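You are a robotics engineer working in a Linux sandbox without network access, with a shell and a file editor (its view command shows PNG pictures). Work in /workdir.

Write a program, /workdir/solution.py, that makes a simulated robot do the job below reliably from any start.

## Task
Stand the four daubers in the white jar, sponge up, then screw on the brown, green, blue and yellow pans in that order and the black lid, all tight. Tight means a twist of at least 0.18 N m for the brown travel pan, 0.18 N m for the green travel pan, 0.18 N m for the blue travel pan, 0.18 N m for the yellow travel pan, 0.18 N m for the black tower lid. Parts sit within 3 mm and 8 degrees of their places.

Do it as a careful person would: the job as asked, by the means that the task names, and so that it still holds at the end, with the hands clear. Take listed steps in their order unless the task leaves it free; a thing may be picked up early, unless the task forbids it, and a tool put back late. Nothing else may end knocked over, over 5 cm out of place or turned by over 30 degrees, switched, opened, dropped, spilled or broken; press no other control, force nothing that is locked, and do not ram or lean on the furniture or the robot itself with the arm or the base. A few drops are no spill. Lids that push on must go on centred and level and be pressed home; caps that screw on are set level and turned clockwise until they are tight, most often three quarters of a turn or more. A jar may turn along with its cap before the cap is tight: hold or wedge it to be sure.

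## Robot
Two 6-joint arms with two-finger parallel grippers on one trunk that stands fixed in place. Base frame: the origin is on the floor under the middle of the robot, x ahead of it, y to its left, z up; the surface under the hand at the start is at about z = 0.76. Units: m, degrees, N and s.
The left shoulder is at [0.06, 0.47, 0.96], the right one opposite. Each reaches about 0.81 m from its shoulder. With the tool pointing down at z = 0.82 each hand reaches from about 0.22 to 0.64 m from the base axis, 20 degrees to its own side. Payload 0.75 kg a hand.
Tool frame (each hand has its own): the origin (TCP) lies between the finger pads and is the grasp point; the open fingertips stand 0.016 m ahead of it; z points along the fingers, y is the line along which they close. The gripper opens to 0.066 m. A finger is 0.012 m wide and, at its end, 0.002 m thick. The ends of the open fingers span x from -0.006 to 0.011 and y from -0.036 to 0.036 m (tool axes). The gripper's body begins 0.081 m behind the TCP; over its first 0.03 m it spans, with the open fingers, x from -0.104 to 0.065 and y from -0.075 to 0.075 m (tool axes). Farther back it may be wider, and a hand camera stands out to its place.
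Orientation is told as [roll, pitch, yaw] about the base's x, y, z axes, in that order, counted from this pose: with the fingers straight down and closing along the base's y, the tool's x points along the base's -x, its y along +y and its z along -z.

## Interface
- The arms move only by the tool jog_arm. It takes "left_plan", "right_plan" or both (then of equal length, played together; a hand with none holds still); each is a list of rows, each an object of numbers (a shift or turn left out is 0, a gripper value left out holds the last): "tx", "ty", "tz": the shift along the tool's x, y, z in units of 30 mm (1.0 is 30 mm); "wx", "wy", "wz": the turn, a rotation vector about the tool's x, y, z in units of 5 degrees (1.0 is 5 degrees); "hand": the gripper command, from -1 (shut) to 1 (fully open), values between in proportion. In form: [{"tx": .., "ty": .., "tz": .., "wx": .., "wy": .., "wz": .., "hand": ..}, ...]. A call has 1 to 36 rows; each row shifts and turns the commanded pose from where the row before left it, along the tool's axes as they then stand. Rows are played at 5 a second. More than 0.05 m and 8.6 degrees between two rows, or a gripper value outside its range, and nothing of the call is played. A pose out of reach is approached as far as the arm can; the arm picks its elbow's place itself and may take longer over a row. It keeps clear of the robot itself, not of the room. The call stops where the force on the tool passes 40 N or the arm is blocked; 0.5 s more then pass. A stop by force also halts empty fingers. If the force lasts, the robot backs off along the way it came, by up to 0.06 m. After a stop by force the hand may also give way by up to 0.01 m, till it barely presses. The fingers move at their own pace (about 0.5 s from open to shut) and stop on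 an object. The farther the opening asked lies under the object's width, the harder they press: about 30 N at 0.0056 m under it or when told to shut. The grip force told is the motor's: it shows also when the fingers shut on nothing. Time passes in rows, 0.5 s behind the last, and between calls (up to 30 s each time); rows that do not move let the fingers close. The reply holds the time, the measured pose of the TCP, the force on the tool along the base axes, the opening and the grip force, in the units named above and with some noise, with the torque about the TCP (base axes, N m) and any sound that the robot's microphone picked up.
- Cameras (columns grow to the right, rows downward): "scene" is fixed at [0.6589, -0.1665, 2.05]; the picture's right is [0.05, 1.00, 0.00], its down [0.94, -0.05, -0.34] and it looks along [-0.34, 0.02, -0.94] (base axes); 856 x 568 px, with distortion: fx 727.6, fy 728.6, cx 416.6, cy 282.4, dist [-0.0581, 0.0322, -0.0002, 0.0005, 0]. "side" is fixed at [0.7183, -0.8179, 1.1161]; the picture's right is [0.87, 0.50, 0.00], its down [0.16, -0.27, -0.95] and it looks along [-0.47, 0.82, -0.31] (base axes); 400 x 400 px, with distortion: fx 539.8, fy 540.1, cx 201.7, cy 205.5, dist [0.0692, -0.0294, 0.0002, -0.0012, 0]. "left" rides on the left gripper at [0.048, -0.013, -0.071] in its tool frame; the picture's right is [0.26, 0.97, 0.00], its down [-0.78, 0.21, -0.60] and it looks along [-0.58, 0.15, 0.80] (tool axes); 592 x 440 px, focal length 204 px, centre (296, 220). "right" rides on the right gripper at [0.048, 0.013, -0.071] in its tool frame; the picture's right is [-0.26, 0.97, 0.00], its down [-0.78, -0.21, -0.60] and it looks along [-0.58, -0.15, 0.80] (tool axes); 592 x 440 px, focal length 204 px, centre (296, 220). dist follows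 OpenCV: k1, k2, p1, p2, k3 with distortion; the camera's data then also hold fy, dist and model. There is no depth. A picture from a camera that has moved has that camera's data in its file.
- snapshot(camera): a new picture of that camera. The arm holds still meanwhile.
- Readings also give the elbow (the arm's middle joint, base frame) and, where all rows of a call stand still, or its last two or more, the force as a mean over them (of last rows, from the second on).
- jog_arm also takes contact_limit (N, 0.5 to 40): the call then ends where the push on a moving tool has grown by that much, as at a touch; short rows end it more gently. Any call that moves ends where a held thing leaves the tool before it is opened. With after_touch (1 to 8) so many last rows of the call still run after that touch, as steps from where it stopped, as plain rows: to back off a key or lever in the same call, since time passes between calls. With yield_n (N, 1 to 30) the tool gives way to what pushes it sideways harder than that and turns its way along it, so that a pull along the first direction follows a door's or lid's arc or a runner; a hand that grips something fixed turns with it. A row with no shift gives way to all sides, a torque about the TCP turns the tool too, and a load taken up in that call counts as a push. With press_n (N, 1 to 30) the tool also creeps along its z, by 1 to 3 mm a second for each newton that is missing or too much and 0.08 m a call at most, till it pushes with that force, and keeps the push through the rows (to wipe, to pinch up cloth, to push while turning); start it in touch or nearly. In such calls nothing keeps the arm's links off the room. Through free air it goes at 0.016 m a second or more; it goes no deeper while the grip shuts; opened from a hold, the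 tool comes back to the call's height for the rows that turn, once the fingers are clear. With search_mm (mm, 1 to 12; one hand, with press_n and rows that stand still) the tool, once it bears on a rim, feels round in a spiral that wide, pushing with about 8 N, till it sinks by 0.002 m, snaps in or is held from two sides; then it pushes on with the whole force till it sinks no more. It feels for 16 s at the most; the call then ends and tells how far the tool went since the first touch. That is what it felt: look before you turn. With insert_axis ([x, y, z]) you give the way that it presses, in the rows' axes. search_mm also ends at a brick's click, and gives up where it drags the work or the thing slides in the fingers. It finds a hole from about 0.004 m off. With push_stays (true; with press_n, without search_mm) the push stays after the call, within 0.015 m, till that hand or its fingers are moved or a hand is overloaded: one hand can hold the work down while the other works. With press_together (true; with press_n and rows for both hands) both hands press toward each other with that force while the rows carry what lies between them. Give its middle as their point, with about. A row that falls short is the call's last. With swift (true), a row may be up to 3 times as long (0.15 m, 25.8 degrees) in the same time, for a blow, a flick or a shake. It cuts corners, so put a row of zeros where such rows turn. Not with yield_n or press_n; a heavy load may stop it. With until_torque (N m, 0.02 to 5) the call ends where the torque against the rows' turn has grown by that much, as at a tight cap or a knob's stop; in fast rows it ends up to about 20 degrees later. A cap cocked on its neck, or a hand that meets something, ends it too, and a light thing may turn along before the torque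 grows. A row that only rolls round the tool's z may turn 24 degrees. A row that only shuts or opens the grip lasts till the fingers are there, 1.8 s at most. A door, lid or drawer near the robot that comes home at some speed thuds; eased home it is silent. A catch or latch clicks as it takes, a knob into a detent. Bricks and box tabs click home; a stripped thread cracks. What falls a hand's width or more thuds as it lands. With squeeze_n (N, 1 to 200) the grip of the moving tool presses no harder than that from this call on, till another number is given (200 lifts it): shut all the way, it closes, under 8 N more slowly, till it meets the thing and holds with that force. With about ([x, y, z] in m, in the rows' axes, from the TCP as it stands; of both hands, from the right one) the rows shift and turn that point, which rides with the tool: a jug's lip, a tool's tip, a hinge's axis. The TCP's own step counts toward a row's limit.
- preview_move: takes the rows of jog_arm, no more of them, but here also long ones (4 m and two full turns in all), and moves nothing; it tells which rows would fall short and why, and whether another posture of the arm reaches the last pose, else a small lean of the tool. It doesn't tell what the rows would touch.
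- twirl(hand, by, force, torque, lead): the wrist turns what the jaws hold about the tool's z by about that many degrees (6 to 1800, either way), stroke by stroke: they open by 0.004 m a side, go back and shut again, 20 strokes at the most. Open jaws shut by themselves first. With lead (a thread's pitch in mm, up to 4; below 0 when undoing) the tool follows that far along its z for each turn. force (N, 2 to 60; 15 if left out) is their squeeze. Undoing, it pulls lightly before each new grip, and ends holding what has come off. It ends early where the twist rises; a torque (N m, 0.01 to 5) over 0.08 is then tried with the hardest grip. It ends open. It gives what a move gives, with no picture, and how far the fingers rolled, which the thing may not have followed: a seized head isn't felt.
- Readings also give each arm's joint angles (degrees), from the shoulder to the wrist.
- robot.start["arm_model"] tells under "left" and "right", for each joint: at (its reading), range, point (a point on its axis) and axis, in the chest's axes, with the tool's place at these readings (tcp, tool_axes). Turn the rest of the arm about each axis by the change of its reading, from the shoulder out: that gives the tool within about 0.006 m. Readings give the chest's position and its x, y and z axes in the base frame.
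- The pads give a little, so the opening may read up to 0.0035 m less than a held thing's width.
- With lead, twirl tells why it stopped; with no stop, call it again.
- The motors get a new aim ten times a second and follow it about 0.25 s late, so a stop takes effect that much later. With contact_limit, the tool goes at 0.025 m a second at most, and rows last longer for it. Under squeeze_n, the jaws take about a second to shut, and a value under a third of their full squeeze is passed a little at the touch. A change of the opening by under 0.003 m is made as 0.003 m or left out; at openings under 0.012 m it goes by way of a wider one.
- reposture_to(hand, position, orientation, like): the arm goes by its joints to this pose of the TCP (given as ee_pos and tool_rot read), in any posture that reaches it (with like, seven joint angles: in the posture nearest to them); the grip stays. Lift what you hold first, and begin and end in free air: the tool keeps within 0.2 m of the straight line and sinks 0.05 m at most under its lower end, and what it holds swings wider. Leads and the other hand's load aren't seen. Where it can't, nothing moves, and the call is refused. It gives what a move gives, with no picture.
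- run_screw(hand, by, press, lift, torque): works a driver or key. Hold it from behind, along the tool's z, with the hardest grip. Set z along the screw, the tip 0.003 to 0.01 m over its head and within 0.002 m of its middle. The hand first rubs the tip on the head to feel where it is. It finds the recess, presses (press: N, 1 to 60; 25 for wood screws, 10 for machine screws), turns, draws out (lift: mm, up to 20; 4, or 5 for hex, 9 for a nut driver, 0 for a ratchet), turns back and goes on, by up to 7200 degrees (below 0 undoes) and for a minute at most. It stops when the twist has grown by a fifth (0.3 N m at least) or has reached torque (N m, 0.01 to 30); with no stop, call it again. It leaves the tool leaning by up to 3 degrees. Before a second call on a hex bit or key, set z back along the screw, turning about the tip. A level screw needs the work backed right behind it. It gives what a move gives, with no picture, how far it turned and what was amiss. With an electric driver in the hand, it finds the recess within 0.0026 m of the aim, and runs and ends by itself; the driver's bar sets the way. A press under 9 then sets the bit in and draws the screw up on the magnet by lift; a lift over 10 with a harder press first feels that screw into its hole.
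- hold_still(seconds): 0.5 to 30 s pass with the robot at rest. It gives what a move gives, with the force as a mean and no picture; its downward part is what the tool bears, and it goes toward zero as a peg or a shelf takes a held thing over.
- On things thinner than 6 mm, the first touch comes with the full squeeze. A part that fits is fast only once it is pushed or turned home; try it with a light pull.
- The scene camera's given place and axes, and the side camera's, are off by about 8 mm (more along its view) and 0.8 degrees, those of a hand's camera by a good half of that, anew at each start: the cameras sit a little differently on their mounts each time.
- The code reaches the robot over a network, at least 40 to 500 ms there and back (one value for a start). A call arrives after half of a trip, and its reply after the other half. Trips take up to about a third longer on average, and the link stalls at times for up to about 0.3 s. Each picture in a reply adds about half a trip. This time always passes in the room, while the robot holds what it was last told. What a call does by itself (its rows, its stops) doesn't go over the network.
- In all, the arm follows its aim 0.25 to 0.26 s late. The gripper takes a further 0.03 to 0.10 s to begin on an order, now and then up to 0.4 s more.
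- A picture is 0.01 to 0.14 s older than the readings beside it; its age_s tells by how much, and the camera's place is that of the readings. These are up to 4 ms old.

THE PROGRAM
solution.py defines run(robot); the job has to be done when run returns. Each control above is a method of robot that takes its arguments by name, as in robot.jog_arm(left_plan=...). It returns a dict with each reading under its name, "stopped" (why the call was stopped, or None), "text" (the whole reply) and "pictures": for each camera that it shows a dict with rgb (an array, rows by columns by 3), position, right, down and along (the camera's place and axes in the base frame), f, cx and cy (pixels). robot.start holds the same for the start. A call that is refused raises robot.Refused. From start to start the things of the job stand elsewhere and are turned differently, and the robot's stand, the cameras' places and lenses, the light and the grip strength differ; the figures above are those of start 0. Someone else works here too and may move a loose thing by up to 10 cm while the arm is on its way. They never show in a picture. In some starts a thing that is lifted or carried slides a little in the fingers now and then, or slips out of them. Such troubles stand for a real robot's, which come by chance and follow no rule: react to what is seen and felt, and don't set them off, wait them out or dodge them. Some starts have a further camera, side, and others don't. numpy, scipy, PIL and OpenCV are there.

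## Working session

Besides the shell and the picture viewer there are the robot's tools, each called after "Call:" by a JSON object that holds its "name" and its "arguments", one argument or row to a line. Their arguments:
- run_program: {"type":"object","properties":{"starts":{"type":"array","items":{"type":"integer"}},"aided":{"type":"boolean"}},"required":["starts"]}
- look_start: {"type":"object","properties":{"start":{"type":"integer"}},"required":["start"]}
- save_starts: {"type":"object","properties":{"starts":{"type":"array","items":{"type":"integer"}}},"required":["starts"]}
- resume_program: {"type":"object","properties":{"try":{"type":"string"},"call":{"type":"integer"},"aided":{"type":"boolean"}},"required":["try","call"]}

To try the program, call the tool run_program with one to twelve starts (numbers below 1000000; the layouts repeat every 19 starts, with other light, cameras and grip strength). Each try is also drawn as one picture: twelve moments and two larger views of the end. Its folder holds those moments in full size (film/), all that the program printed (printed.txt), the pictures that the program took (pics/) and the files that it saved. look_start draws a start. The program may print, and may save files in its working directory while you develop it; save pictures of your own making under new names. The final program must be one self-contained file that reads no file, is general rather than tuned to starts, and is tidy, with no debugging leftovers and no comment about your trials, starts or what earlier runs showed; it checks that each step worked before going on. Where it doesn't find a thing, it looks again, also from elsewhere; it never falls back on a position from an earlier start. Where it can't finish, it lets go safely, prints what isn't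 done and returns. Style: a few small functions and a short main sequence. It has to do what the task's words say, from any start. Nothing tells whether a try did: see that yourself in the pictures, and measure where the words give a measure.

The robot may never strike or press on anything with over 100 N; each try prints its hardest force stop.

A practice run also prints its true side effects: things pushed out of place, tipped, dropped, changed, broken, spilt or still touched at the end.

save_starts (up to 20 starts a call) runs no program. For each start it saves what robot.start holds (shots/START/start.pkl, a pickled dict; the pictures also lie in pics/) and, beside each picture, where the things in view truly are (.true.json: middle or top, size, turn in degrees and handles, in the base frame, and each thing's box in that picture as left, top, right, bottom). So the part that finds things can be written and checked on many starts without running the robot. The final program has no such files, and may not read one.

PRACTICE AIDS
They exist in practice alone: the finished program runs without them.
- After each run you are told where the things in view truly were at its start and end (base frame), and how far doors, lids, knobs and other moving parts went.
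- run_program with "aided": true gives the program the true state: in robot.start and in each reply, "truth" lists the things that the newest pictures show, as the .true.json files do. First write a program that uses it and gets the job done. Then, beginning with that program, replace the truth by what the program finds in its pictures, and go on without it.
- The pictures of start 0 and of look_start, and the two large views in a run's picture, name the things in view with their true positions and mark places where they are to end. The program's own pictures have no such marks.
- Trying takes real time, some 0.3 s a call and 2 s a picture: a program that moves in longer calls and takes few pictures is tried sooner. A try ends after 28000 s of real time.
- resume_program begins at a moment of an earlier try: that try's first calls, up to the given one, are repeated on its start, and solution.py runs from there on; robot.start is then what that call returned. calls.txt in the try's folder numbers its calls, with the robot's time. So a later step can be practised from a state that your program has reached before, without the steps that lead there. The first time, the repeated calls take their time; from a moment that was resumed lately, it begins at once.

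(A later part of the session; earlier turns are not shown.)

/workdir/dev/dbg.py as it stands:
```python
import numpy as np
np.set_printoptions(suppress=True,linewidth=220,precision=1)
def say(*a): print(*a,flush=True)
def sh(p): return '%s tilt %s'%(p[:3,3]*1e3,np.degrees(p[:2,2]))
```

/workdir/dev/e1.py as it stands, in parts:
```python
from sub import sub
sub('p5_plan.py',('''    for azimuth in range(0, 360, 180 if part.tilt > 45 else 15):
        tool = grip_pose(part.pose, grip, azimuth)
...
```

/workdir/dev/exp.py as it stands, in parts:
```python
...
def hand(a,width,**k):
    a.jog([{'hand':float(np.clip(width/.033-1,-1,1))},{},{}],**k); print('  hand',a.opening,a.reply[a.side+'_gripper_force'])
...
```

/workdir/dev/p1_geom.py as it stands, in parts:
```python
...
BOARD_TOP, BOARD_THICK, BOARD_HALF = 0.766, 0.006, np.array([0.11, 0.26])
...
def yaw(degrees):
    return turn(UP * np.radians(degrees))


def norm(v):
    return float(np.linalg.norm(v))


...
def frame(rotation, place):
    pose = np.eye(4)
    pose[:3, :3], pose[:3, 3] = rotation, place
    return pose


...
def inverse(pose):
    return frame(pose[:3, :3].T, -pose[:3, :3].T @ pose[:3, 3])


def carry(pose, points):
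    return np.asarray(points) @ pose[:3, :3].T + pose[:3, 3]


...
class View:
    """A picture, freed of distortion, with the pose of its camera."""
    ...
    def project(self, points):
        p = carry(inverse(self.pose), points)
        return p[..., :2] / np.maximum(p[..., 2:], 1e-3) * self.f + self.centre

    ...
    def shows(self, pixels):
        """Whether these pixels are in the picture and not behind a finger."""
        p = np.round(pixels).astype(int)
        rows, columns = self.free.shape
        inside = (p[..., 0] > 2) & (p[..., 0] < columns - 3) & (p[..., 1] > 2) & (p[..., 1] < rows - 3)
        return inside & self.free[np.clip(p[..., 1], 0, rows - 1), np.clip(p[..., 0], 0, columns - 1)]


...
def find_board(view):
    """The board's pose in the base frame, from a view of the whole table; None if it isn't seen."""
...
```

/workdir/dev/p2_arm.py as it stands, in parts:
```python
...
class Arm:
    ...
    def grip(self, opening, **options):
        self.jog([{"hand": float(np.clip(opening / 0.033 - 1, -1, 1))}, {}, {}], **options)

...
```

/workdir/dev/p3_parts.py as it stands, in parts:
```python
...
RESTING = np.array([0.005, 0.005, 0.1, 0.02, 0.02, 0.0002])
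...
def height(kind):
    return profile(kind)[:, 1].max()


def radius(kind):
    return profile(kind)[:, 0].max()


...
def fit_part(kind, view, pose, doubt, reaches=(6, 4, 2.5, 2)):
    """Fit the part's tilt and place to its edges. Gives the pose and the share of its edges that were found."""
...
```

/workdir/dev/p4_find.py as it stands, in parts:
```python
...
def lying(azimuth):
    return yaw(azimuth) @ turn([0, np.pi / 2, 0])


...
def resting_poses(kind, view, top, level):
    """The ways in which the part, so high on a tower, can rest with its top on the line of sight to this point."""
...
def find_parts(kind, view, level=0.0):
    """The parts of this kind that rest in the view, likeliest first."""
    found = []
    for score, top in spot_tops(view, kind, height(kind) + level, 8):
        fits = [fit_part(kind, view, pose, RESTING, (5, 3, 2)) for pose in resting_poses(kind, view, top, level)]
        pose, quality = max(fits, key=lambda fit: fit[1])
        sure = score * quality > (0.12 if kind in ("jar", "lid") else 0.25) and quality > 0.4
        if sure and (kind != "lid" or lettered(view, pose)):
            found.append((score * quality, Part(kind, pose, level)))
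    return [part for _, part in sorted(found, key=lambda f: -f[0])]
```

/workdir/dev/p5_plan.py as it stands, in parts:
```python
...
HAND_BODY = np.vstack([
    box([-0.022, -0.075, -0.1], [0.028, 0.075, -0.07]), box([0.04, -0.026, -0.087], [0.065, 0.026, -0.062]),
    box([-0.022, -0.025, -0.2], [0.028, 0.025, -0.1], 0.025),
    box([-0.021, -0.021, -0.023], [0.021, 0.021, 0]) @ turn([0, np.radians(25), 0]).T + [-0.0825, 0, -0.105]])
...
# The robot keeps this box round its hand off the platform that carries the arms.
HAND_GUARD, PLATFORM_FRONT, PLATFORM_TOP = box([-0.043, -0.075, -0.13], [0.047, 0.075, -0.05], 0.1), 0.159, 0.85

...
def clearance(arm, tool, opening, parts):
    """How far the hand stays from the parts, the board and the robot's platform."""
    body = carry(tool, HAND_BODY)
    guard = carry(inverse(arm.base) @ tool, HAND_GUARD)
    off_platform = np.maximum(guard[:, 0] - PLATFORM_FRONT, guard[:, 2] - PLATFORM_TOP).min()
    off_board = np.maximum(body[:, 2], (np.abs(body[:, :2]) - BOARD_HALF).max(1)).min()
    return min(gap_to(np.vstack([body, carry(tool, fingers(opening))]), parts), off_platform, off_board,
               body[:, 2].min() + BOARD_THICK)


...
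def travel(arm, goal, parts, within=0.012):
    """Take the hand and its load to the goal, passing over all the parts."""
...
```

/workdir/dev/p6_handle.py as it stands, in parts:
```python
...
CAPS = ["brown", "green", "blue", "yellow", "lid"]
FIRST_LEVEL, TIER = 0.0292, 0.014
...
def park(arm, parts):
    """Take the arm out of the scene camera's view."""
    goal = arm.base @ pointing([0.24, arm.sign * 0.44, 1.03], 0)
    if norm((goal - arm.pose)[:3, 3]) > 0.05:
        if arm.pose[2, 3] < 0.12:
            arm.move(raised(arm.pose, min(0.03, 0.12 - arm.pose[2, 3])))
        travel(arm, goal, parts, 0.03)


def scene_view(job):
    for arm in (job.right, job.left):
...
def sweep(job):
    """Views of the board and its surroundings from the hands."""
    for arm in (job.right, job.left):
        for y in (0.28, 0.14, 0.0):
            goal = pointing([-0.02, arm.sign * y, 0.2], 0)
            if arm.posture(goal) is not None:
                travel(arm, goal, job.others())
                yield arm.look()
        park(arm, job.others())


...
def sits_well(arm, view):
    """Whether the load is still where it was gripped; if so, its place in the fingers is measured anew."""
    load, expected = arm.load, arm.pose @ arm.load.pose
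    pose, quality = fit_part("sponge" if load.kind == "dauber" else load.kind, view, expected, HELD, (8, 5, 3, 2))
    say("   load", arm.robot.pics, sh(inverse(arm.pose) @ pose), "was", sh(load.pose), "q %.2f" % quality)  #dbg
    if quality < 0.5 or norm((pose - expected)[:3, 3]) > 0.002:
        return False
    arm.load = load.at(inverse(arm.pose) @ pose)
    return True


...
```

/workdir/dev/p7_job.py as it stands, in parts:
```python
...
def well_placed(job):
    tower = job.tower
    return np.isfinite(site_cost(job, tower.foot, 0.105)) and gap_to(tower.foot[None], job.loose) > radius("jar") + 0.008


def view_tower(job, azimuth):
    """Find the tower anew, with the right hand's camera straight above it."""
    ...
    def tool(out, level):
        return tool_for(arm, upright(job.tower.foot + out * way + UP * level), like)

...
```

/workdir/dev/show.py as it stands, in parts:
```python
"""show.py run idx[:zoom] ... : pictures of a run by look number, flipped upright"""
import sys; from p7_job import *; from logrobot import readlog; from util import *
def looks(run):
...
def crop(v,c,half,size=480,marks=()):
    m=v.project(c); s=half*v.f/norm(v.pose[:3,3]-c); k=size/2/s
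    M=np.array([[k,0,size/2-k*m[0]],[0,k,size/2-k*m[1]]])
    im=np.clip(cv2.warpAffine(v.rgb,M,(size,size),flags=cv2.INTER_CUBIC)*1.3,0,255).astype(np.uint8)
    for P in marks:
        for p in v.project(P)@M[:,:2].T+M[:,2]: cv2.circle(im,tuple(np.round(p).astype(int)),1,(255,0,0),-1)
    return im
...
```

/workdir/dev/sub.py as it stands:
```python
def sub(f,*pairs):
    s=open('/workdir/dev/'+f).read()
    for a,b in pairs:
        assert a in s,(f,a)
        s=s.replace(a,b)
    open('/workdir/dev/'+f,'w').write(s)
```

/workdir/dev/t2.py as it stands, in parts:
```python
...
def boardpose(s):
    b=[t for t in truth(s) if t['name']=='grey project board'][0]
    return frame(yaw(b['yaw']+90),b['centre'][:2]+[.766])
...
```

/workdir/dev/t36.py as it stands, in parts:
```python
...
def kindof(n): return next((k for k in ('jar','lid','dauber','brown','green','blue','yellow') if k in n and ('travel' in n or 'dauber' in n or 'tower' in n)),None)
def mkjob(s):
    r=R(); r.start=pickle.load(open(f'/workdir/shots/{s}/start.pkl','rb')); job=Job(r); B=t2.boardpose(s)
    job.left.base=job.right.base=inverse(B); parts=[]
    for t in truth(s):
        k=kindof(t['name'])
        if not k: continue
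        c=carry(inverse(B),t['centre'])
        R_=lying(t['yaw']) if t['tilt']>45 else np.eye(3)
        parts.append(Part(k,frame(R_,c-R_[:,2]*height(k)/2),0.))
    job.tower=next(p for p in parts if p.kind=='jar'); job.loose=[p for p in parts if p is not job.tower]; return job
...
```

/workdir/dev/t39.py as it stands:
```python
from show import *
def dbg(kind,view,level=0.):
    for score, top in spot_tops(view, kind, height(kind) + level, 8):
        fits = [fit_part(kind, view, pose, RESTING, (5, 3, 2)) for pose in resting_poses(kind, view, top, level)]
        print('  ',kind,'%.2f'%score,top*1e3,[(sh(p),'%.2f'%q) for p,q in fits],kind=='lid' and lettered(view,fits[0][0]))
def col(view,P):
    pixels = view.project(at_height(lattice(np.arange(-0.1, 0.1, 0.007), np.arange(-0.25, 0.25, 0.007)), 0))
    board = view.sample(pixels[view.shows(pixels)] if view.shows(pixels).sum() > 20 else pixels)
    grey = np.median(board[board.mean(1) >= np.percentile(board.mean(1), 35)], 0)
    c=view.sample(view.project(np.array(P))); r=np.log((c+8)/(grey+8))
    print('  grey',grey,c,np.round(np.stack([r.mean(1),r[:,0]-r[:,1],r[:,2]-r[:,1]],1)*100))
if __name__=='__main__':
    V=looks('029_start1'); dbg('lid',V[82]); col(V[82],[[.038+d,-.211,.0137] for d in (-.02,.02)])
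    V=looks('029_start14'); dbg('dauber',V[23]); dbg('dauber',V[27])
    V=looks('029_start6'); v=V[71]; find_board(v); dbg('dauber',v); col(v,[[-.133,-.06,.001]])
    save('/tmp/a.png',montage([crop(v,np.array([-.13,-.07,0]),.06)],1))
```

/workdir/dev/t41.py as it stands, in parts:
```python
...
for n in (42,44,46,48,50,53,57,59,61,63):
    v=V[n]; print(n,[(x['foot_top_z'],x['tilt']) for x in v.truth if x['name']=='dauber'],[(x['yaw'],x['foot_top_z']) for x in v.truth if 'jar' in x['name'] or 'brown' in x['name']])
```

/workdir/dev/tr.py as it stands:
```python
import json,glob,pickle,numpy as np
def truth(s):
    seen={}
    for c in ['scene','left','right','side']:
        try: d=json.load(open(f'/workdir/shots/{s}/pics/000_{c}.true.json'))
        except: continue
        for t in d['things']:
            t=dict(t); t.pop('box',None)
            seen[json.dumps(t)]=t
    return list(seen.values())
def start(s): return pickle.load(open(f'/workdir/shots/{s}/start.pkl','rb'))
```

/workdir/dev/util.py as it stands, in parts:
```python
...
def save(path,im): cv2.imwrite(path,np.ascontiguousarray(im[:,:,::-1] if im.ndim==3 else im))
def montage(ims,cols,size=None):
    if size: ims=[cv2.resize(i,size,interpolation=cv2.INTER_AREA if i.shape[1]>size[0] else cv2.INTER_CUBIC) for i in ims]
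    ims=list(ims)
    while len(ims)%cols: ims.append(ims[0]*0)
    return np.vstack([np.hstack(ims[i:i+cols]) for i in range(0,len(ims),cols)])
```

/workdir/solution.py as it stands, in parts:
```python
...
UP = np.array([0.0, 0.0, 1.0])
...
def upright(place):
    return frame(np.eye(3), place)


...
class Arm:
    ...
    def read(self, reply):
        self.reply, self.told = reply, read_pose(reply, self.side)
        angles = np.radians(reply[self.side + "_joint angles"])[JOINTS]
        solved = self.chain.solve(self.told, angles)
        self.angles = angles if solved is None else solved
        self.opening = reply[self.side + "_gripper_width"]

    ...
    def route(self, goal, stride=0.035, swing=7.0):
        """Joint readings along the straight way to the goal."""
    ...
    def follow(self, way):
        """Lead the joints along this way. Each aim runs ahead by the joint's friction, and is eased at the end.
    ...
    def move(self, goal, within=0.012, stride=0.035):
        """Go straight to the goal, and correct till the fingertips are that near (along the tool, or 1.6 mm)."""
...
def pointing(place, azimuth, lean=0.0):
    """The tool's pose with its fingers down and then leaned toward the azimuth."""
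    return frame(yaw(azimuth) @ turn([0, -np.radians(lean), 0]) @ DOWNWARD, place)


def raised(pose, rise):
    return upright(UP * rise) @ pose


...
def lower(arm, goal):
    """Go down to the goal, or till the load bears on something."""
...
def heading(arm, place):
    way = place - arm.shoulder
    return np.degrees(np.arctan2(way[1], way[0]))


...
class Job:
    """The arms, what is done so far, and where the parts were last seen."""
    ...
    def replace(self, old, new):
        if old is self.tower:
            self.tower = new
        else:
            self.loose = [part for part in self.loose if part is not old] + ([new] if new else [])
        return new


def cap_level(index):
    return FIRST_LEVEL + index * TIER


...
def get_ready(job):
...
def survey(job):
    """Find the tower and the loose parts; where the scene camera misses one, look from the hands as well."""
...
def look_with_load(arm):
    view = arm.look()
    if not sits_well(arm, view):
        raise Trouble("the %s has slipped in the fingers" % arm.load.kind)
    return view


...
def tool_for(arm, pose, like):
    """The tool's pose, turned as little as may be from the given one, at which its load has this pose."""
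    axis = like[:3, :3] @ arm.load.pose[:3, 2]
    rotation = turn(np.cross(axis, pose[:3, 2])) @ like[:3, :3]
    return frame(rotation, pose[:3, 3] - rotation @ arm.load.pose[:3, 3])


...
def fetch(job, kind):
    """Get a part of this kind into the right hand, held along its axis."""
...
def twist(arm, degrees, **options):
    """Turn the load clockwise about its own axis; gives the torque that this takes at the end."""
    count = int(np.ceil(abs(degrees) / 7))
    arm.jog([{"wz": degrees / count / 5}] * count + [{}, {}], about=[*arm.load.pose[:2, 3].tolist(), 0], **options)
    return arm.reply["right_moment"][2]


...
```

```bash
cd /workdir/dev; grep -n "== step" ../runs/029_start9/printed.txt; cat > x1.py <<'EOF'
import sys; sys.path.insert(0,'/workdir/dev')
from p7_job import *
def run(robot):
    from logrobot import Log; robot = Log(robot)
    job=Job(robot); job.daubers_in=4
    get_ready(job); survey(job); arm=job.right
    fetch(job,'brown'); rng=np.random.default_rng(0)
    for i in range(26):
        if not well_placed(job): say('drifted')
        azimuth = heading(arm, job.tower.foot) + 155
        view_tower(job, azimuth)
        off=np.r_[rng.uniform(-1.6,1.6,2),0]*1e-3*(i%2)
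        seat = upright(job.tower.foot + UP * cap_level(job.caps_on)); aim=upright(seat[:3,3]+off)
        like = pointing(seat[:3, 3], azimuth)
        arm.move(raised(tool_for(arm, aim, like), 0.017), 0.002, 0.02)
        look_with_load(arm)
        arm.move(raised(tool_for(arm, aim, like), 0.008), 0.0007, 0.012)
        a=(arm.pose @ arm.load.pose - seat)[:3, 3] * 1000
        arm.follow(arm.route(raised(tool_for(arm, aim, like), 0.001), 0.003))
        b=(arm.pose @ arm.load.pose - seat)[:3, 3] * 1000
        lower(arm, raised(tool_for(arm, aim, like), 0.0))
        c=(arm.pose @ arm.load.pose - seat)[:3, 3] * 1000
        say('EXP',i,a,b,c,np.degrees((arm.pose @ arm.load.pose)[:2,2]))
        arm.move(raised(arm.pose, 0.02), 0.004, 0.012)
EOF
cp x1.py ../solution.py
```

```text
4:== step 0 0 0 call 18 pic 8
10:== step 0 0 0 call 42 pic 11
18:== step 0 0 0 call 66 pic 14
31:== step 1 0 0 call 96 pic 20
43:== step 2 0 0 call 124 pic 26
59:== step 3 0 0 call 171 pic 34
77:== step 4 0 0 call 222 pic 42
109:== step 4 0 0 call 306 pic 53
141:== step 4 1 0 call 403 pic 68
147:== step 4 1 0 call 424 pic 71
160:== step 4 1 1 call 505 pic 80
180:== step 4 2 2 call 580 pic 91
198:== step 4 3 3 call 643 pic 101
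219:== step 4 4 4 call 731 pic 113
```

Call:
{"name": "resume_program", "arguments": {
  "try": "029_start9",
  "call": 221,
  "aided": true
}}

```text
start 9: the program crashed; ended at 537 s after 55 calls; force stops 0; side effects: tower brown is still touched; picture: runs/030_start9/film.png
truly, at the start (base frame, m): white dauber jar middle [0.464, 0.059, 0.783], turned -52.0 degrees; dauber middle [0.516, -0.108, 0.78], turned -164.0 degrees; dauber middle [0.385, -0.06, 0.78], turned 97.0 degrees; dauber middle [0.334, -0.184, 0.78], turned 71.0 degrees; dauber middle [0.409, 0.204, 0.78], turned -131.0 degrees; brown travel pan middle [0.541, -0.199, 0.775], turned 138.0 degrees; green travel pan middle [0.411, -0.132, 0.775], turned -149.0 degrees; blue travel pan middle [0.437, -0.244, 0.775], turned 180.0 degrees; yellow travel pan middle [0.498, 0.211, 0.775], turned -18.0 degrees; black tower lid middle [0.354, -0.247, 0.773], turned -135.0 degrees; grey project board middle [0.442, -0.007, 0.763], turned -91.0 degrees
truly, at the end (base frame, m): white dauber jar middle [0.332, -0.087, 0.825], turned -62.0 degrees; dauber middle [0.319, -0.084, 0.826], turned 122.0 degrees; dauber middle [0.337, -0.073, 0.826], turned 108.0 degrees; dauber middle [0.343, -0.091, 0.826], turned 78.0 degrees; dauber middle [0.327, -0.101, 0.826], turned -17.0 degrees; brown travel pan middle [0.331, -0.087, 0.849], turned -94.0 degrees; green travel pan middle [0.411, -0.132, 0.775], turned -149.0 degrees; blue travel pan middle [0.437, -0.244, 0.775], turned 180.0 degrees; yellow travel pan middle [0.498, 0.211, 0.775], turned -18.0 degrees; black tower lid middle [0.354, -0.247, 0.773], turned -135.0 degrees; grey project board middle [0.442, -0.007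, 0.763], turned -91.0 degrees; fine red paintbrush middle [0.674, -0.041, 0.768], turned -33.0 degrees
calibrated left 3 3 [-4.   2.5  3.3] [-0.2 -0.  -0.1 -0.3 -1.9  0.8 -0.  -0.   1. ] [-16.5   8.7  -0.7]
calibrated right 3 2 [-1.8 -1.5 -5.5] [ 0.2  0.2 -0.  -0.5  0.2 -4.7  0.1 -0.   0.5] [-5.7  9.   3.2]
survey jar[-75 -60] bro[ 102 -191] gre[ -29 -126] blu[  -1 -237] yel[ 52 219] lid[ -84 -242] {}
   seen brown [ 102.2 -191.3    0. ] tilt [-0. -0.] moved [0.3 0.1 0. ]
   move 1.0 [0.9 0.7 2.4] [-0.4 -1.   0.3] [-0.1  1.   0.2] [ 0.4 -0.7  0.5] 0.1
   grip 0.0529 33.3 [ 0.2 -0.9  0.5]
   look 10 [ 3.   0.5 -0.8]
   load 10 [ 3.3 -0.2 22.8] tilt [-0.8 -0.4] was [ 3.2 -0.  21.9] tilt [-0.1  0.1] q 0.99
   seen jar [-74.1 -59.9   0. ] tilt [0.2 0. ] moved [ 0.6 -0.1  0. ]
   look 11 [-1.6 -0.2 -0.3]
   load 11 [ 3.2 -0.1 22.8] tilt [-0.5 -0.6] was [ 3.3 -0.2 22.8] tilt [-0.8 -0.4] q 0.96
EXP 0 [-0.3  0.5  7.5] [0.6 1.1 3.7] [1.4 1.2 3.6] [-0.4 -0.3]
   load 12 [ 3.2 -0.2 23. ] tilt [-0.5 -0.4] was [ 3.2 -0.1 22.8] tilt [-0.5 -0.6] q 0.97
   seen jar [-73.8 -60.2   0. ] tilt [ 0.1 -0.1] moved [ 0.3 -0.3 -0. ]
   load 13 [ 3.2 -0.1 22.8] tilt [-0.4 -0.6] was [ 3.2 -0.2 23. ] tilt [-0.5 -0.4] q 0.96
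EXP 1 [-1.7 -1.6  8.9] [-0.3 -1.3  3.8] [ 0.1 -0.9  1.4] [-0.2 -0.2]
   load 14 [ 3.4 -0.1 23.1] tilt [-1.8 -1.1] was [ 3.2 -0.1 22.8] tilt [-0.4 -0.6] q 0.98
Traceback (most recent call last):
  File "solution.py", line 11, in run
    view_tower(job, azimuth)
    ~~~~~~~~~~^^^^^^^^^^^^^^
  File "/workdir/dev/p7_job.py", line 39, in view_tower
    job.tower = seen_again(view, before)
                ~~~~~~~~~~^^^^^^^^^^^^^^
  File "/workdir/dev/p6_handle.py", line 129, in seen_again
    raise Trouble("the %s is not where it was" % part.kind)
p2_arm.Trouble: the jar is not where it was
```

```bash
cd /workdir/dev; python - <<'EOF'
s=open('x1.py').read()
s=s.replace('''        arm.move(raised(arm.pose, 0.02), 0.004, 0.012)
''','''        if c[2]<2.8:
            twist(arm,-60)
            say('   undone',(arm.pose @ arm.load.pose - seat)[:3, 3] * 1000)
        arm.move(raised(arm.pose, 0.02), 0.004, 0.012)
''').replace('range(26)','range(30)').replace('*1e-3*(i%2)','*1e-3')
open('x1.py','w').write(s)
EOF
cp x1.py ../solution.py
```

```text
(no output)
```

Call:
{"name": "resume_program", "arguments": {
  "try": "029_start9",
  "call": 221,
  "aided": true
}}

```text
start 9: the program crashed; ended at 505 s after 37 calls; force stops 0; side effects: tower brown is still touched; picture: runs/031_start9/film.png
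truly, at the start (base frame, m): white dauber jar middle [0.464, 0.059, 0.783], turned -52.0 degrees; dauber middle [0.516, -0.108, 0.78], turned -164.0 degrees; dauber middle [0.385, -0.06, 0.78], turned 97.0 degrees; dauber middle [0.334, -0.184, 0.78], turned 71.0 degrees; dauber middle [0.409, 0.204, 0.78], turned -131.0 degrees; brown travel pan middle [0.541, -0.199, 0.775], turned 138.0 degrees; green travel pan middle [0.411, -0.132, 0.775], turned -149.0 degrees; blue travel pan middle [0.437, -0.244, 0.775], turned 180.0 degrees; yellow travel pan middle [0.498, 0.211, 0.775], turned -18.0 degrees; black tower lid middle [0.354, -0.247, 0.773], turned -135.0 degrees; grey project board middle [0.442, -0.007, 0.763], turned -91.0 degrees
truly, at the end (base frame, m): white dauber jar middle [0.33, -0.085, 0.824], turned -59.0 degrees; dauber middle [0.317, -0.08, 0.825], turned -172.0 degrees; dauber middle [0.344, -0.087, 0.825], turned 87.0 degrees; dauber middle [0.327, -0.098, 0.825], turned -22.0 degrees; brown travel pan middle [0.33, -0.085, 0.848], turned -90.0 degrees; green travel pan middle [0.411, -0.132, 0.775], turned -149.0 degrees; blue travel pan middle [0.437, -0.244, 0.775], turned 180.0 degrees; yellow travel pan middle [0.498, 0.211, 0.775], turned -18.0 degrees; black tower lid middle [0.354, -0.247, 0.773], turned -135.0 degrees; grey project board middle [0.442, -0.007, 0.763], turned -91.0 degrees; fine red paintbrush middle [0.674, -0.041, 0.768], turned -33.0 degrees
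calibrated left 3 3 [-4.   2.4  3.3] [-0.2  0.  -0.1 -0.4 -2.   0.8 -0.  -0.   1. ] [-16.8   8.8  -0.2]
calibrated right 3 2 [-1.7 -1.7 -5.7] [ 0.2  0.2  0.1 -0.6  0.2 -4.7  0.1 -0.   0.4] [-5.2  9.7  3.3]
survey jar[-75 -60] bro[ 102 -191] gre[ -29 -126] blu[  -1 -237] yel[ 52 219] lid[ -84 -242] {}
   seen brown [ 102.2 -191.3    0.1] tilt [-0. -0.] moved [0.4 0.  0.1]
   grip 0.0524 32.7 [0.7 0.4 1. ]
   look 10 [ 2.9  0.1 -1.1]
   load 10 [ 3.7 -0.2 23.3] tilt [-1.  -0.2] was [ 3.7  0.  22.5] tilt [-0.2 -0. ] q 0.96
   seen jar [-74.1 -59.9  -0. ] tilt [ 0.1 -0. ] moved [ 0.5 -0.1 -0. ]
   load 11 [ 3.5 -0.2 23.7] tilt [-0.6  0. ] was [ 3.7 -0.2 23.3] tilt [-1.  -0.2] q 0.99
EXP 0 [ 0.2 -1.   8.3] [ 1.4 -0.2  0.8] [ 1.4 -0.2  0.8] [-0.1 -0.2]
   undone [1.2 0.1 0.9]
   load 12 [ 3.5 -0.1 23.8] tilt [-1.1 -0.2] was [ 3.5 -0.2 23.7] tilt [-0.6  0. ] q 0.97
Traceback (most recent call last):
  File "solution.py", line 11, in run
    view_tower(job, azimuth)
    ~~~~~~~~~~^^^^^^^^^^^^^^
  File "/workdir/dev/p7_job.py", line 39, in view_tower
    job.tower = seen_again(view, before)
                ~~~~~~~~~~^^^^^^^^^^^^^^
  File "/workdir/dev/p6_handle.py", line 129, in seen_again
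    raise Trouble("the %s is not where it was" % part.kind)
p2_arm.Trouble: the jar is not where it was
```

```bash
cd /workdir/dev; python - <<'EOF'
from sub import sub
sub('p5_plan.py',
('''    guard = carry(inverse(arm.base) @ tool, HAND_GUARD)
''','''    guard = carry(inverse(arm.base) @ tool, np.vstack([HAND_GUARD, HAND_BODY]))
'''),('[0.047, 0.075, -0.05], 0.1)','[0.047, 0.075, -0.05], 0.03)'))
sub('p6_handle.py',
('''    """Take the arm out of the scene camera's view."""
''','''    """Take the arm out of the scene camera's view, and open its hand."""
'''),
('''        travel(arm, goal, parts, 0.03)
''','''        travel(arm, goal, parts, 0.03)
    if arm.opening < 0.06:
        arm.grip(0.066)
'''),
('''        for y in (0.28, 0.14, 0.0):
            goal = pointing([-0.02, arm.sign * y, 0.2], 0)
''','''        for x, y in ((-0.1, 0.24), (0.03, 0.24), (0.03, 0.08), (-0.1, 0.08)):
            goal = pointing([x, arm.sign * y, 0.18], 0)
'''),
('''norm((pose - expected)[:3, 3]) > 0.002:''','''norm((pose - expected)[:3, 3]) > 0.004:'''),
)
sub('t36.py',("lying(t['yaw'])","lying(t['yaw']+(90 if s==6 else -90))"))
EOF
grep -n "lying" ../runs/029_start14/printed.txt | head -2; for s in 3 5 6 14; do python - <<EOF
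from tr import *
print($s,[(t['centre'],t['yaw'],t['tilt']) for t in truth($s) if t['name']=='dauber' and t['tilt']>45])
EOF
done; ls; cat t30.py
```

```text
3 [([0.261, -0.1, 0.767], 91.0, 90)]
5 [([0.51, -0.248, 0.767], 90.0, 90)]
6 [([0.222, -0.106, 0.767], 95.0, 90)]
14 [([0.275, -0.082, 0.767], -89.0, 90), ([0.275, 0.011, 0.767], -89.0, 90)]
__pycache__
build.py
dbg.py
e1.py
exp.py
head.txt
logrobot.py
p1_geom.py
p2_arm.py
p2_arm_correct.bak
p2_arm_trim.bak
p3_parts.py
p4_find.py
p5_plan.py
p6_handle.py
p7_job.py
scene_poses.pkl
show.py
sub.py
t1.py
t10.py
t11.py
t12.py
t13.py
t14.py
t15.py
t16.py
t17.py
t18.py
t19.py
t2.py
t20.py
t21.py
t22.py
t23.py
t24.py
t25.py
t26.py
t27.py
t28.py
t29.py
t3.py
t30.py
t31.py
t32.py
t33.py
t34.py
t35.py
t36.py
t37.py
t38.py
t39.py
t4.py
t40.py
t41.py
t5.py
t6.py
t7.py
t8.py
t9.py
tr.py
util.py
x1.py
from p6_handle import *; from logrobot import readlog
import sys
np.set_printoptions(precision=2)
L=readlog('/workdir/runs/'+sys.argv[1]); s=L[0][2]; side='right'
ch=Chain(s['arm_model'][side],np.array(s['chest position'])); C=read_pose(s,side); q=ch.solve(C,np.radians(s[side+'_joint angles'])[JOINTS]); qm=q.copy()
n=0
for name,kw,r in L[1:]:
    if name=='note': continue
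    n+=1
    if name!='jog_arm' or side+'_plan' not in kw: continue
    q0=q
    for row in kw[side+'_plan']:
        g=lambda k:row.get(k,0)
        C=C@frame(turn(np.radians(5)*np.array([g('wx'),g('wy'),g('wz')])),.03*np.array([g('tx'),g('ty'),g('tz')])); q=ch.solve(C,q)
    m=np.radians(r[side+'_joint angles'])[JOINTS]; d=change_between(read_pose(r,side),C)
    print(n,len(kw[side+'_plan']),'t',r['t'],'el %.0f'%np.degrees(m[2]),'cmd',np.degrees(q-q0),'lag',np.degrees(q-m),np.degrees(d[:3]),d[3:]*1e3); qm=m
print(r['text'])
```

```bash
cd /workdir/dev; python - <<'EOF'
from sub import sub
sub('t36.py',("lying(t['yaw']+(90 if s==6 else -90))","lying(180 if t['centre'][0]<.35 else 0)"))
sub('p4_find.py',
('''        fits = [fit_part(kind, view, pose, RESTING, (5, 3, 2)) for pose in resting_poses(kind, view, top, level)]
''','''        reach = max(5, round(min(0.008, radius(kind) * 0.7) * view.f / norm(view.pose[:3, 3] - top)))
        fits = [fit_part(kind, view, pose, RESTING, sorted({reach, 5, 3, 2}, reverse=True))
                for pose in resting_poses(kind, view, top, level)]
'''))
EOF
cat > bench.py <<'EOF'
"""bench.py run... : detection on the logged pictures against the truth"""
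from show import *; from t36 import kindof; import t2,re,sys,pickle
def truths(v,B):
    out=[]
    for t in v.truth or []:
        k=kindof(t['name'])
        if k: out.append((k,carry(inverse(B),t['centre']),t['tilt'],t['foot_top_z'][0]-BOARD_TOP))
    return out
def check(v,B,tag,hand):
    T=truths(v,B); jar=[c for k,c,_,_ in T if k=='jar']
    for kind in ['jar','dauber']+CAPS:
        def resting(k,c,z):
            if k=='dauber': return z<.002
            above=[1 for k2,c2,_,z2 in T if k2!='dauber' and norm((c2-c)[:2])<.03 and z2>z+.005]
            return not above and (z<.002 or any(norm((c-j)[:2])<.003 for j in jar) and all(z2<.002 for k2,c2,_,z2 in T if k2=='jar') and abs((z-FIRST_LEVEL+.004)%TIER-.004)<.003)
        want=[(c,t,z) for k,c,t,z in T if k==kind and resting(k,c,z)]
        if hand:
            p=lambda c:v.project(c[None])
            want=[w for w in want if norm((w[0]-v.tool[:3,3])[:2])<(.06 if v.tool[2,3]<.15 else .15) and v.shows(v.project(w[0]+np.array([yaw(a)[:,0] for a in range(0,360,30)])*radius(kind))).mean()>.8 and w[0][2]<v.tool[2,3]-.04]
        if not want: continue
        level=want[0][2] if want[0][2]>.01 else 0.
        if level: level=cap_level(CAPS.index(kind))
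        found=find_parts(kind,v,level); mid=lambda p:carry(p.pose,UP*height(kind)/2)
        if kind=='dauber': found=[p for p in found if all(norm((p.top-j)[:2])>.027 for j in jar)]
        for c,t,z in want:
            d=[norm((mid(p)-c)[:2]) for p in found]; N[hand]+=1
            if not d or min(d)>.005: print(tag,kind,'MISS',c*1e3,t,'%.0f'%(1e3*min(d+[.999])))
            elif (found[int(np.argmin(d))].tilt>45)!=(t>45): print(tag,kind,'POSE',c*1e3,t)
        for i,p in enumerate(found):
            if all(norm((mid(p)-c)[:2])>.02 for k,c,_,_ in T if k==kind): print(tag,kind,'FALSE rank',i,'of',len(want),mid(p)*1e3,int(p.tilt))
N=[0,0]
for a in sys.argv[1:]:
    if a=='starts':
        for s in list(range(19))+list(range(100,120)):
            st=pickle.load(open(f'/workdir/shots/{s}/start.pkl','rb')); v=View(st['pictures']['scene']); find_board(v)
            from tr import truth
            v.truth=truth(s); check(v,t2.boardpose(s),'start %d'%s,0)
        continue
    V=looks(a); B=t2.boardpose(int(re.search(r'start(\d+)',a)[1])%19); pose=None
    for n,v in V.items():
        b=[t for t in v.truth or [] if 'project board' in t['name']]
        if b and n==1: B=frame(B[:3,:3],np.r_[b[0]['centre'][:2],BOARD_TOP])
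        if v.cam=='scene':
            if pose is None: find_board(v); pose=v.pose
            v.pose=pose; check(v,B,'%s %d scene'%(a,n),0)
        elif hasattr(v,'tool'): check(v,B,'%s %d'%(a,n),1)
print(N)
EOF
(python bench.py 029_start1 029_start6 029_start14 > /tmp/b1.txt 2>&1 &  python bench.py 029_start9 starts > /tmp/b2.txt 2>&1; wait); cat /tmp/b1.txt /tmp/b2.txt | cut -c1-100 | head -120
```

```text
029_start1 16 dauber MISS [67.4 34.2 14. ] 0 999
029_start1 23 dauber FALSE rank 1 of 1 [ 40.5 -19.8   7.2] 90
029_start6 1 scene dauber MISS [-131.2  -68.7    1. ] 90 236
029_start6 8 scene dauber MISS [-131.2  -68.7    1. ] 90 236
029_start6 8 scene dauber MISS [75.7 95.7 14. ] 0 9
029_start6 22 scene dauber MISS [-131.2  -68.7    1. ] 90 236
029_start6 35 scene dauber MISS [-131.2  -68.7    1. ] 90 363
029_start6 43 scene dauber MISS [-131.2  -68.7    1. ] 90 363
029_start6 54 scene dauber MISS [-131.2  -68.7    1. ] 90 149
029_start6 65 scene dauber MISS [-131.2  -68.7    1. ] 90 999
029_start6 71 scene dauber MISS [-131.2  -68.7    1. ] 90 999
029_start6 77 scene dauber MISS [-131.2  -68.7    1. ] 90 999
029_start6 83 scene dauber MISS [-131.2  -68.7    1. ] 90 999
029_start14 23 dauber FALSE rank 1 of 1 [ 99.7 156.8  13.9] 0
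029_start14 25 dauber FALSE rank 1 of 1 [100.7 157.2  13.9] 0
029_start14 27 dauber FALSE rank 1 of 1 [ 98.4 155.7  13.9] 0
[233, 145]
start 0 jar MISS [-39.6  77.7  17. ] 0 999
start 4 blue MISS [-94.3  12.3   9. ] 0 999
start 4 yellow MISS [-35.7 223.    9. ] 0 999
start 6 dauber MISS [-131.2  -68.7    1. ] 90 235
start 8 dauber MISS [56.2 24.  14. ] 0 7
start 12 brown MISS [ 109. -130.    9.] 0 999
start 12 blue MISS [ -92. -265.    8.] 9 999
start 18 lid MISS [ 26.5 -26.5   7. ] 0 18
start 100 dauber MISS [ 130.3 -178.6    1. ] 90 10
start 101 dauber MISS [-131.2  -68.7    1. ] 90 237
start 103 brown MISS [  98.4 -151.7    9. ] 0 999
start 103 yellow MISS [ 51.4 160.9   9. ] 0 999
start 105 jar MISS [82.   0.6 17. ] 0 27
start 105 jar FALSE rank 0 of 1 [ 82.  -26.2  17. ] 0
start 105 dauber MISS [107.  170.2  14. ] 0 269
start 105 dauber MISS [  99.4 -148.8   14. ] 0 26
start 105 dauber MISS [  2.1 -50.   14. ] 0 27
start 105 dauber MISS [ -79.  -116.6   14. ] 0 28
start 105 dauber FALSE rank 0 of 4 [ -78.2 -144.4   14. ] 0
start 105 dauber FALSE rank 1 of 4 [  2.6 -77.5  14. ] 0
start 105 dauber FALSE rank 2 of 4 [ 101.1 -175.2   14. ] 0
start 105 brown MISS [  84.9 -234.5    9. ] 0 999
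start 105 green MISS [-79.7 132.4   9. ] 0 28
start 105 green FALSE rank 0 of 1 [-80.3 104.6   9.3] 0
start 105 blue MISS [ -80.7 -210.6    9. ] 0 26
start 105 blue FALSE rank 0 of 1 [ -78.7 -236.5    9.3] 0
start 105 yellow MISS [ 99.  115.3   9. ] 0 26
start 105 yellow FALSE rank 0 of 1 [99.1 88.8  9.3] 0
start 105 lid MISS [  -2.1 -118.     7. ] 0 27
start 105 lid FALSE rank 0 of 1 [  -0.9 -144.7    6.8] 0
start 107 lid MISS [101.  59.   7.] 0 999
start 109 jar MISS [97. 94. 17.] 0 9
start 109 dauber MISS [128. 174.   8.] 0 9
start 109 dauber MISS [-130.  -32.    1.] 90 9
start 109 dauber MISS [-130.   61.    1.] 90 9
start 109 dauber MISS [-83.   3.  14.] 0 8
start 109 brown MISS [  52. -242.    9.] 0 8
start 109 green MISS [ 62. 226.   9.] 0 9
start 109 blue MISS [ -63. -100.    9.] 0 999
start 109 yellow MISS [19. 80.  9.] 0 9
start 109 lid MISS [102. -32.   7.] 0 9
start 111 blue MISS [ -89.9 -197.     9. ] 0 999
start 111 lid MISS [-45.5 -12.4   7. ] 0 999
start 115 dauber POSE [67.4 34.2 14. ] 0
start 115 green MISS [-34.8 219.4   9. ] 0 999
start 115 lid MISS [  38.7 -211.4    7. ] 0 999
start 117 green MISS [-75. 179.   9.] 0 999
start 117 blue MISS [   0. -147.    9.] 0 999
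start 118 lid MISS [  66.1 -276.8    5. ] 8 11
[491, 48]
```

```bash
cd /workdir/dev; cat > t42.py <<'EOF'
from t39 import *
V=looks('029_start1'); dbg('dauber',V[16]); col(V[16],[[.0674,.0342,.028]]); ims=[crop(V[16],np.array([.0674,.0342,.014]),.04)]
dbg('dauber',V[23]);  ims.append(crop(V[23],np.array([.04,-.02,.014]),.06))
V=looks('029_start6'); v=V[8]; find_board(v); dbg('dauber',v); col(v,[[-.135,-.0695,.028],[.0757,.0957,.028]])
ims.append(crop(v,np.array([.0757,.0957,.014]),.04))
V=looks('029_start14'); v=V[15]; find_board(v); dbg('dauber',v); col(v,[[-.14,-.032,.004],[-.14,.061,.004]])
ims.append(crop(v,np.array([-.13,.01,.0]),.08))
save('/tmp/a.png',montage(ims,4))
EOF
python t42.py
```

```text
   dauber 0.85 [ 16.5 -12.5  28. ] [('[ 16.4 -11.    0. ] tilt [ 0. -0.]', '0.38'), ('[ -3.2 -16.7   7.3] tilt [56.1 11.8]', '0.33')] False
   dauber 0.18 [58.5 25.  28. ] [('[61.7 26.9  0. ] tilt [0. 0.]', '0.53'), ('[47.4 20.1  7.3] tilt [50.9 26.3]', '0.31')] False
  grey [111.  120.5 120.3] [[86.8 84.7 69.2]] [[-35.  10. -18.]]
   dauber 0.90 [-60.   29.5  28. ] [('[-59.1  31.4   0. ] tilt [0. 0.]', '0.87'), ('[-74.2  23.8   7.3] tilt [50.2 27.7]', '0.38')] False
   dauber 0.75 [ 19.5 -32.   28. ] [('[ 22.5 -32.7  -0. ] tilt [-0.  0.]', '0.23'), ('[ 20.5 -54.2   7.3] tilt [37.4 43.4]', '0.28')] False
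   dauber 0.73 [ 18.  -12.5  28. ] [('[ 20.2 -11.5  -0. ] tilt [-0.  0.]', '0.50'), ('[ 49.4 -31.    7.2] tilt [-36.6  44.1]', '0.47')] False
   dauber 0.75 [ 79.5 226.   28. ] [('[ 80.1 226.3  -0. ] tilt [-0.  0.]', '0.92'), ('[ 69.  250.2   7.3] tilt [ 25.4 -51.4]', '0.68')] False
   dauber 0.70 [ -7.5 131.5  28. ] [('[ -8.  132.1  -0. ] tilt [-0.  0.]', '0.87'), ('[ 14.9 129.8   7.3] tilt [-56.2  11. ]', '0.46')] False
   dauber 0.65 [76.5 94.  28. ] [('[76.2 94.5 -0. ] tilt [ 0. -0.]', '0.59'), ('[ 64.4 115.9   7.3] tilt [ 27.1 -50.5]', '0.61')] False
   dauber 0.18 [-135.   -69.5   28. ] [('[-135.9  -68.5   -6. ] tilt [0. 0.]', '0.62'), ('[-117.1  -67.7    1.3] tilt [-57.3  -2.1]', '0.68')] False
  grey [92.6 96.1 91.7] [[130.9 125.4 105. ]
 [147.  141.  117.7]] [[ 23.   7. -12.]
 [ 34.   7. -13.]]
   dauber 0.88 [-58.5  14.5  28. ] [('[-58.6  15.2  -0. ] tilt [-0. -0.]', '0.98'), ('[-36.1  19.9   7.3] tilt [-56.1 -11.8]', '0.70')] False
   dauber 0.69 [129. 172.  28.] [('[127.8 173.4  -6. ] tilt [-0. -0.]', '1.00'), ('[109.3 160.    1.3] tilt [43.9 36.8]', '0.35')] False
   dauber 0.62 [-132.   -30.5   28. ] [('[-133.1  -31.4   -6. ] tilt [-0.  0.]', '0.54'), ('[-115.8  -31.6    1.3] tilt [-57.2  -3.1]', '0.87')] False
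   dauber 0.51 [-132.   61.   28.] [('[-132.8   60.7   -6. ] tilt [-0.  0.]', '0.57'), ('[-115.6   61.3    1.3] tilt [-57.3  -0.8]', '0.87')] False
  grey [122.5 129.  128.2] [[216.7 209.5 179.8]
 [199.4 192.4 164.4]] [[ 44.   8. -14.]
 [ 36.   8. -14.]]
```

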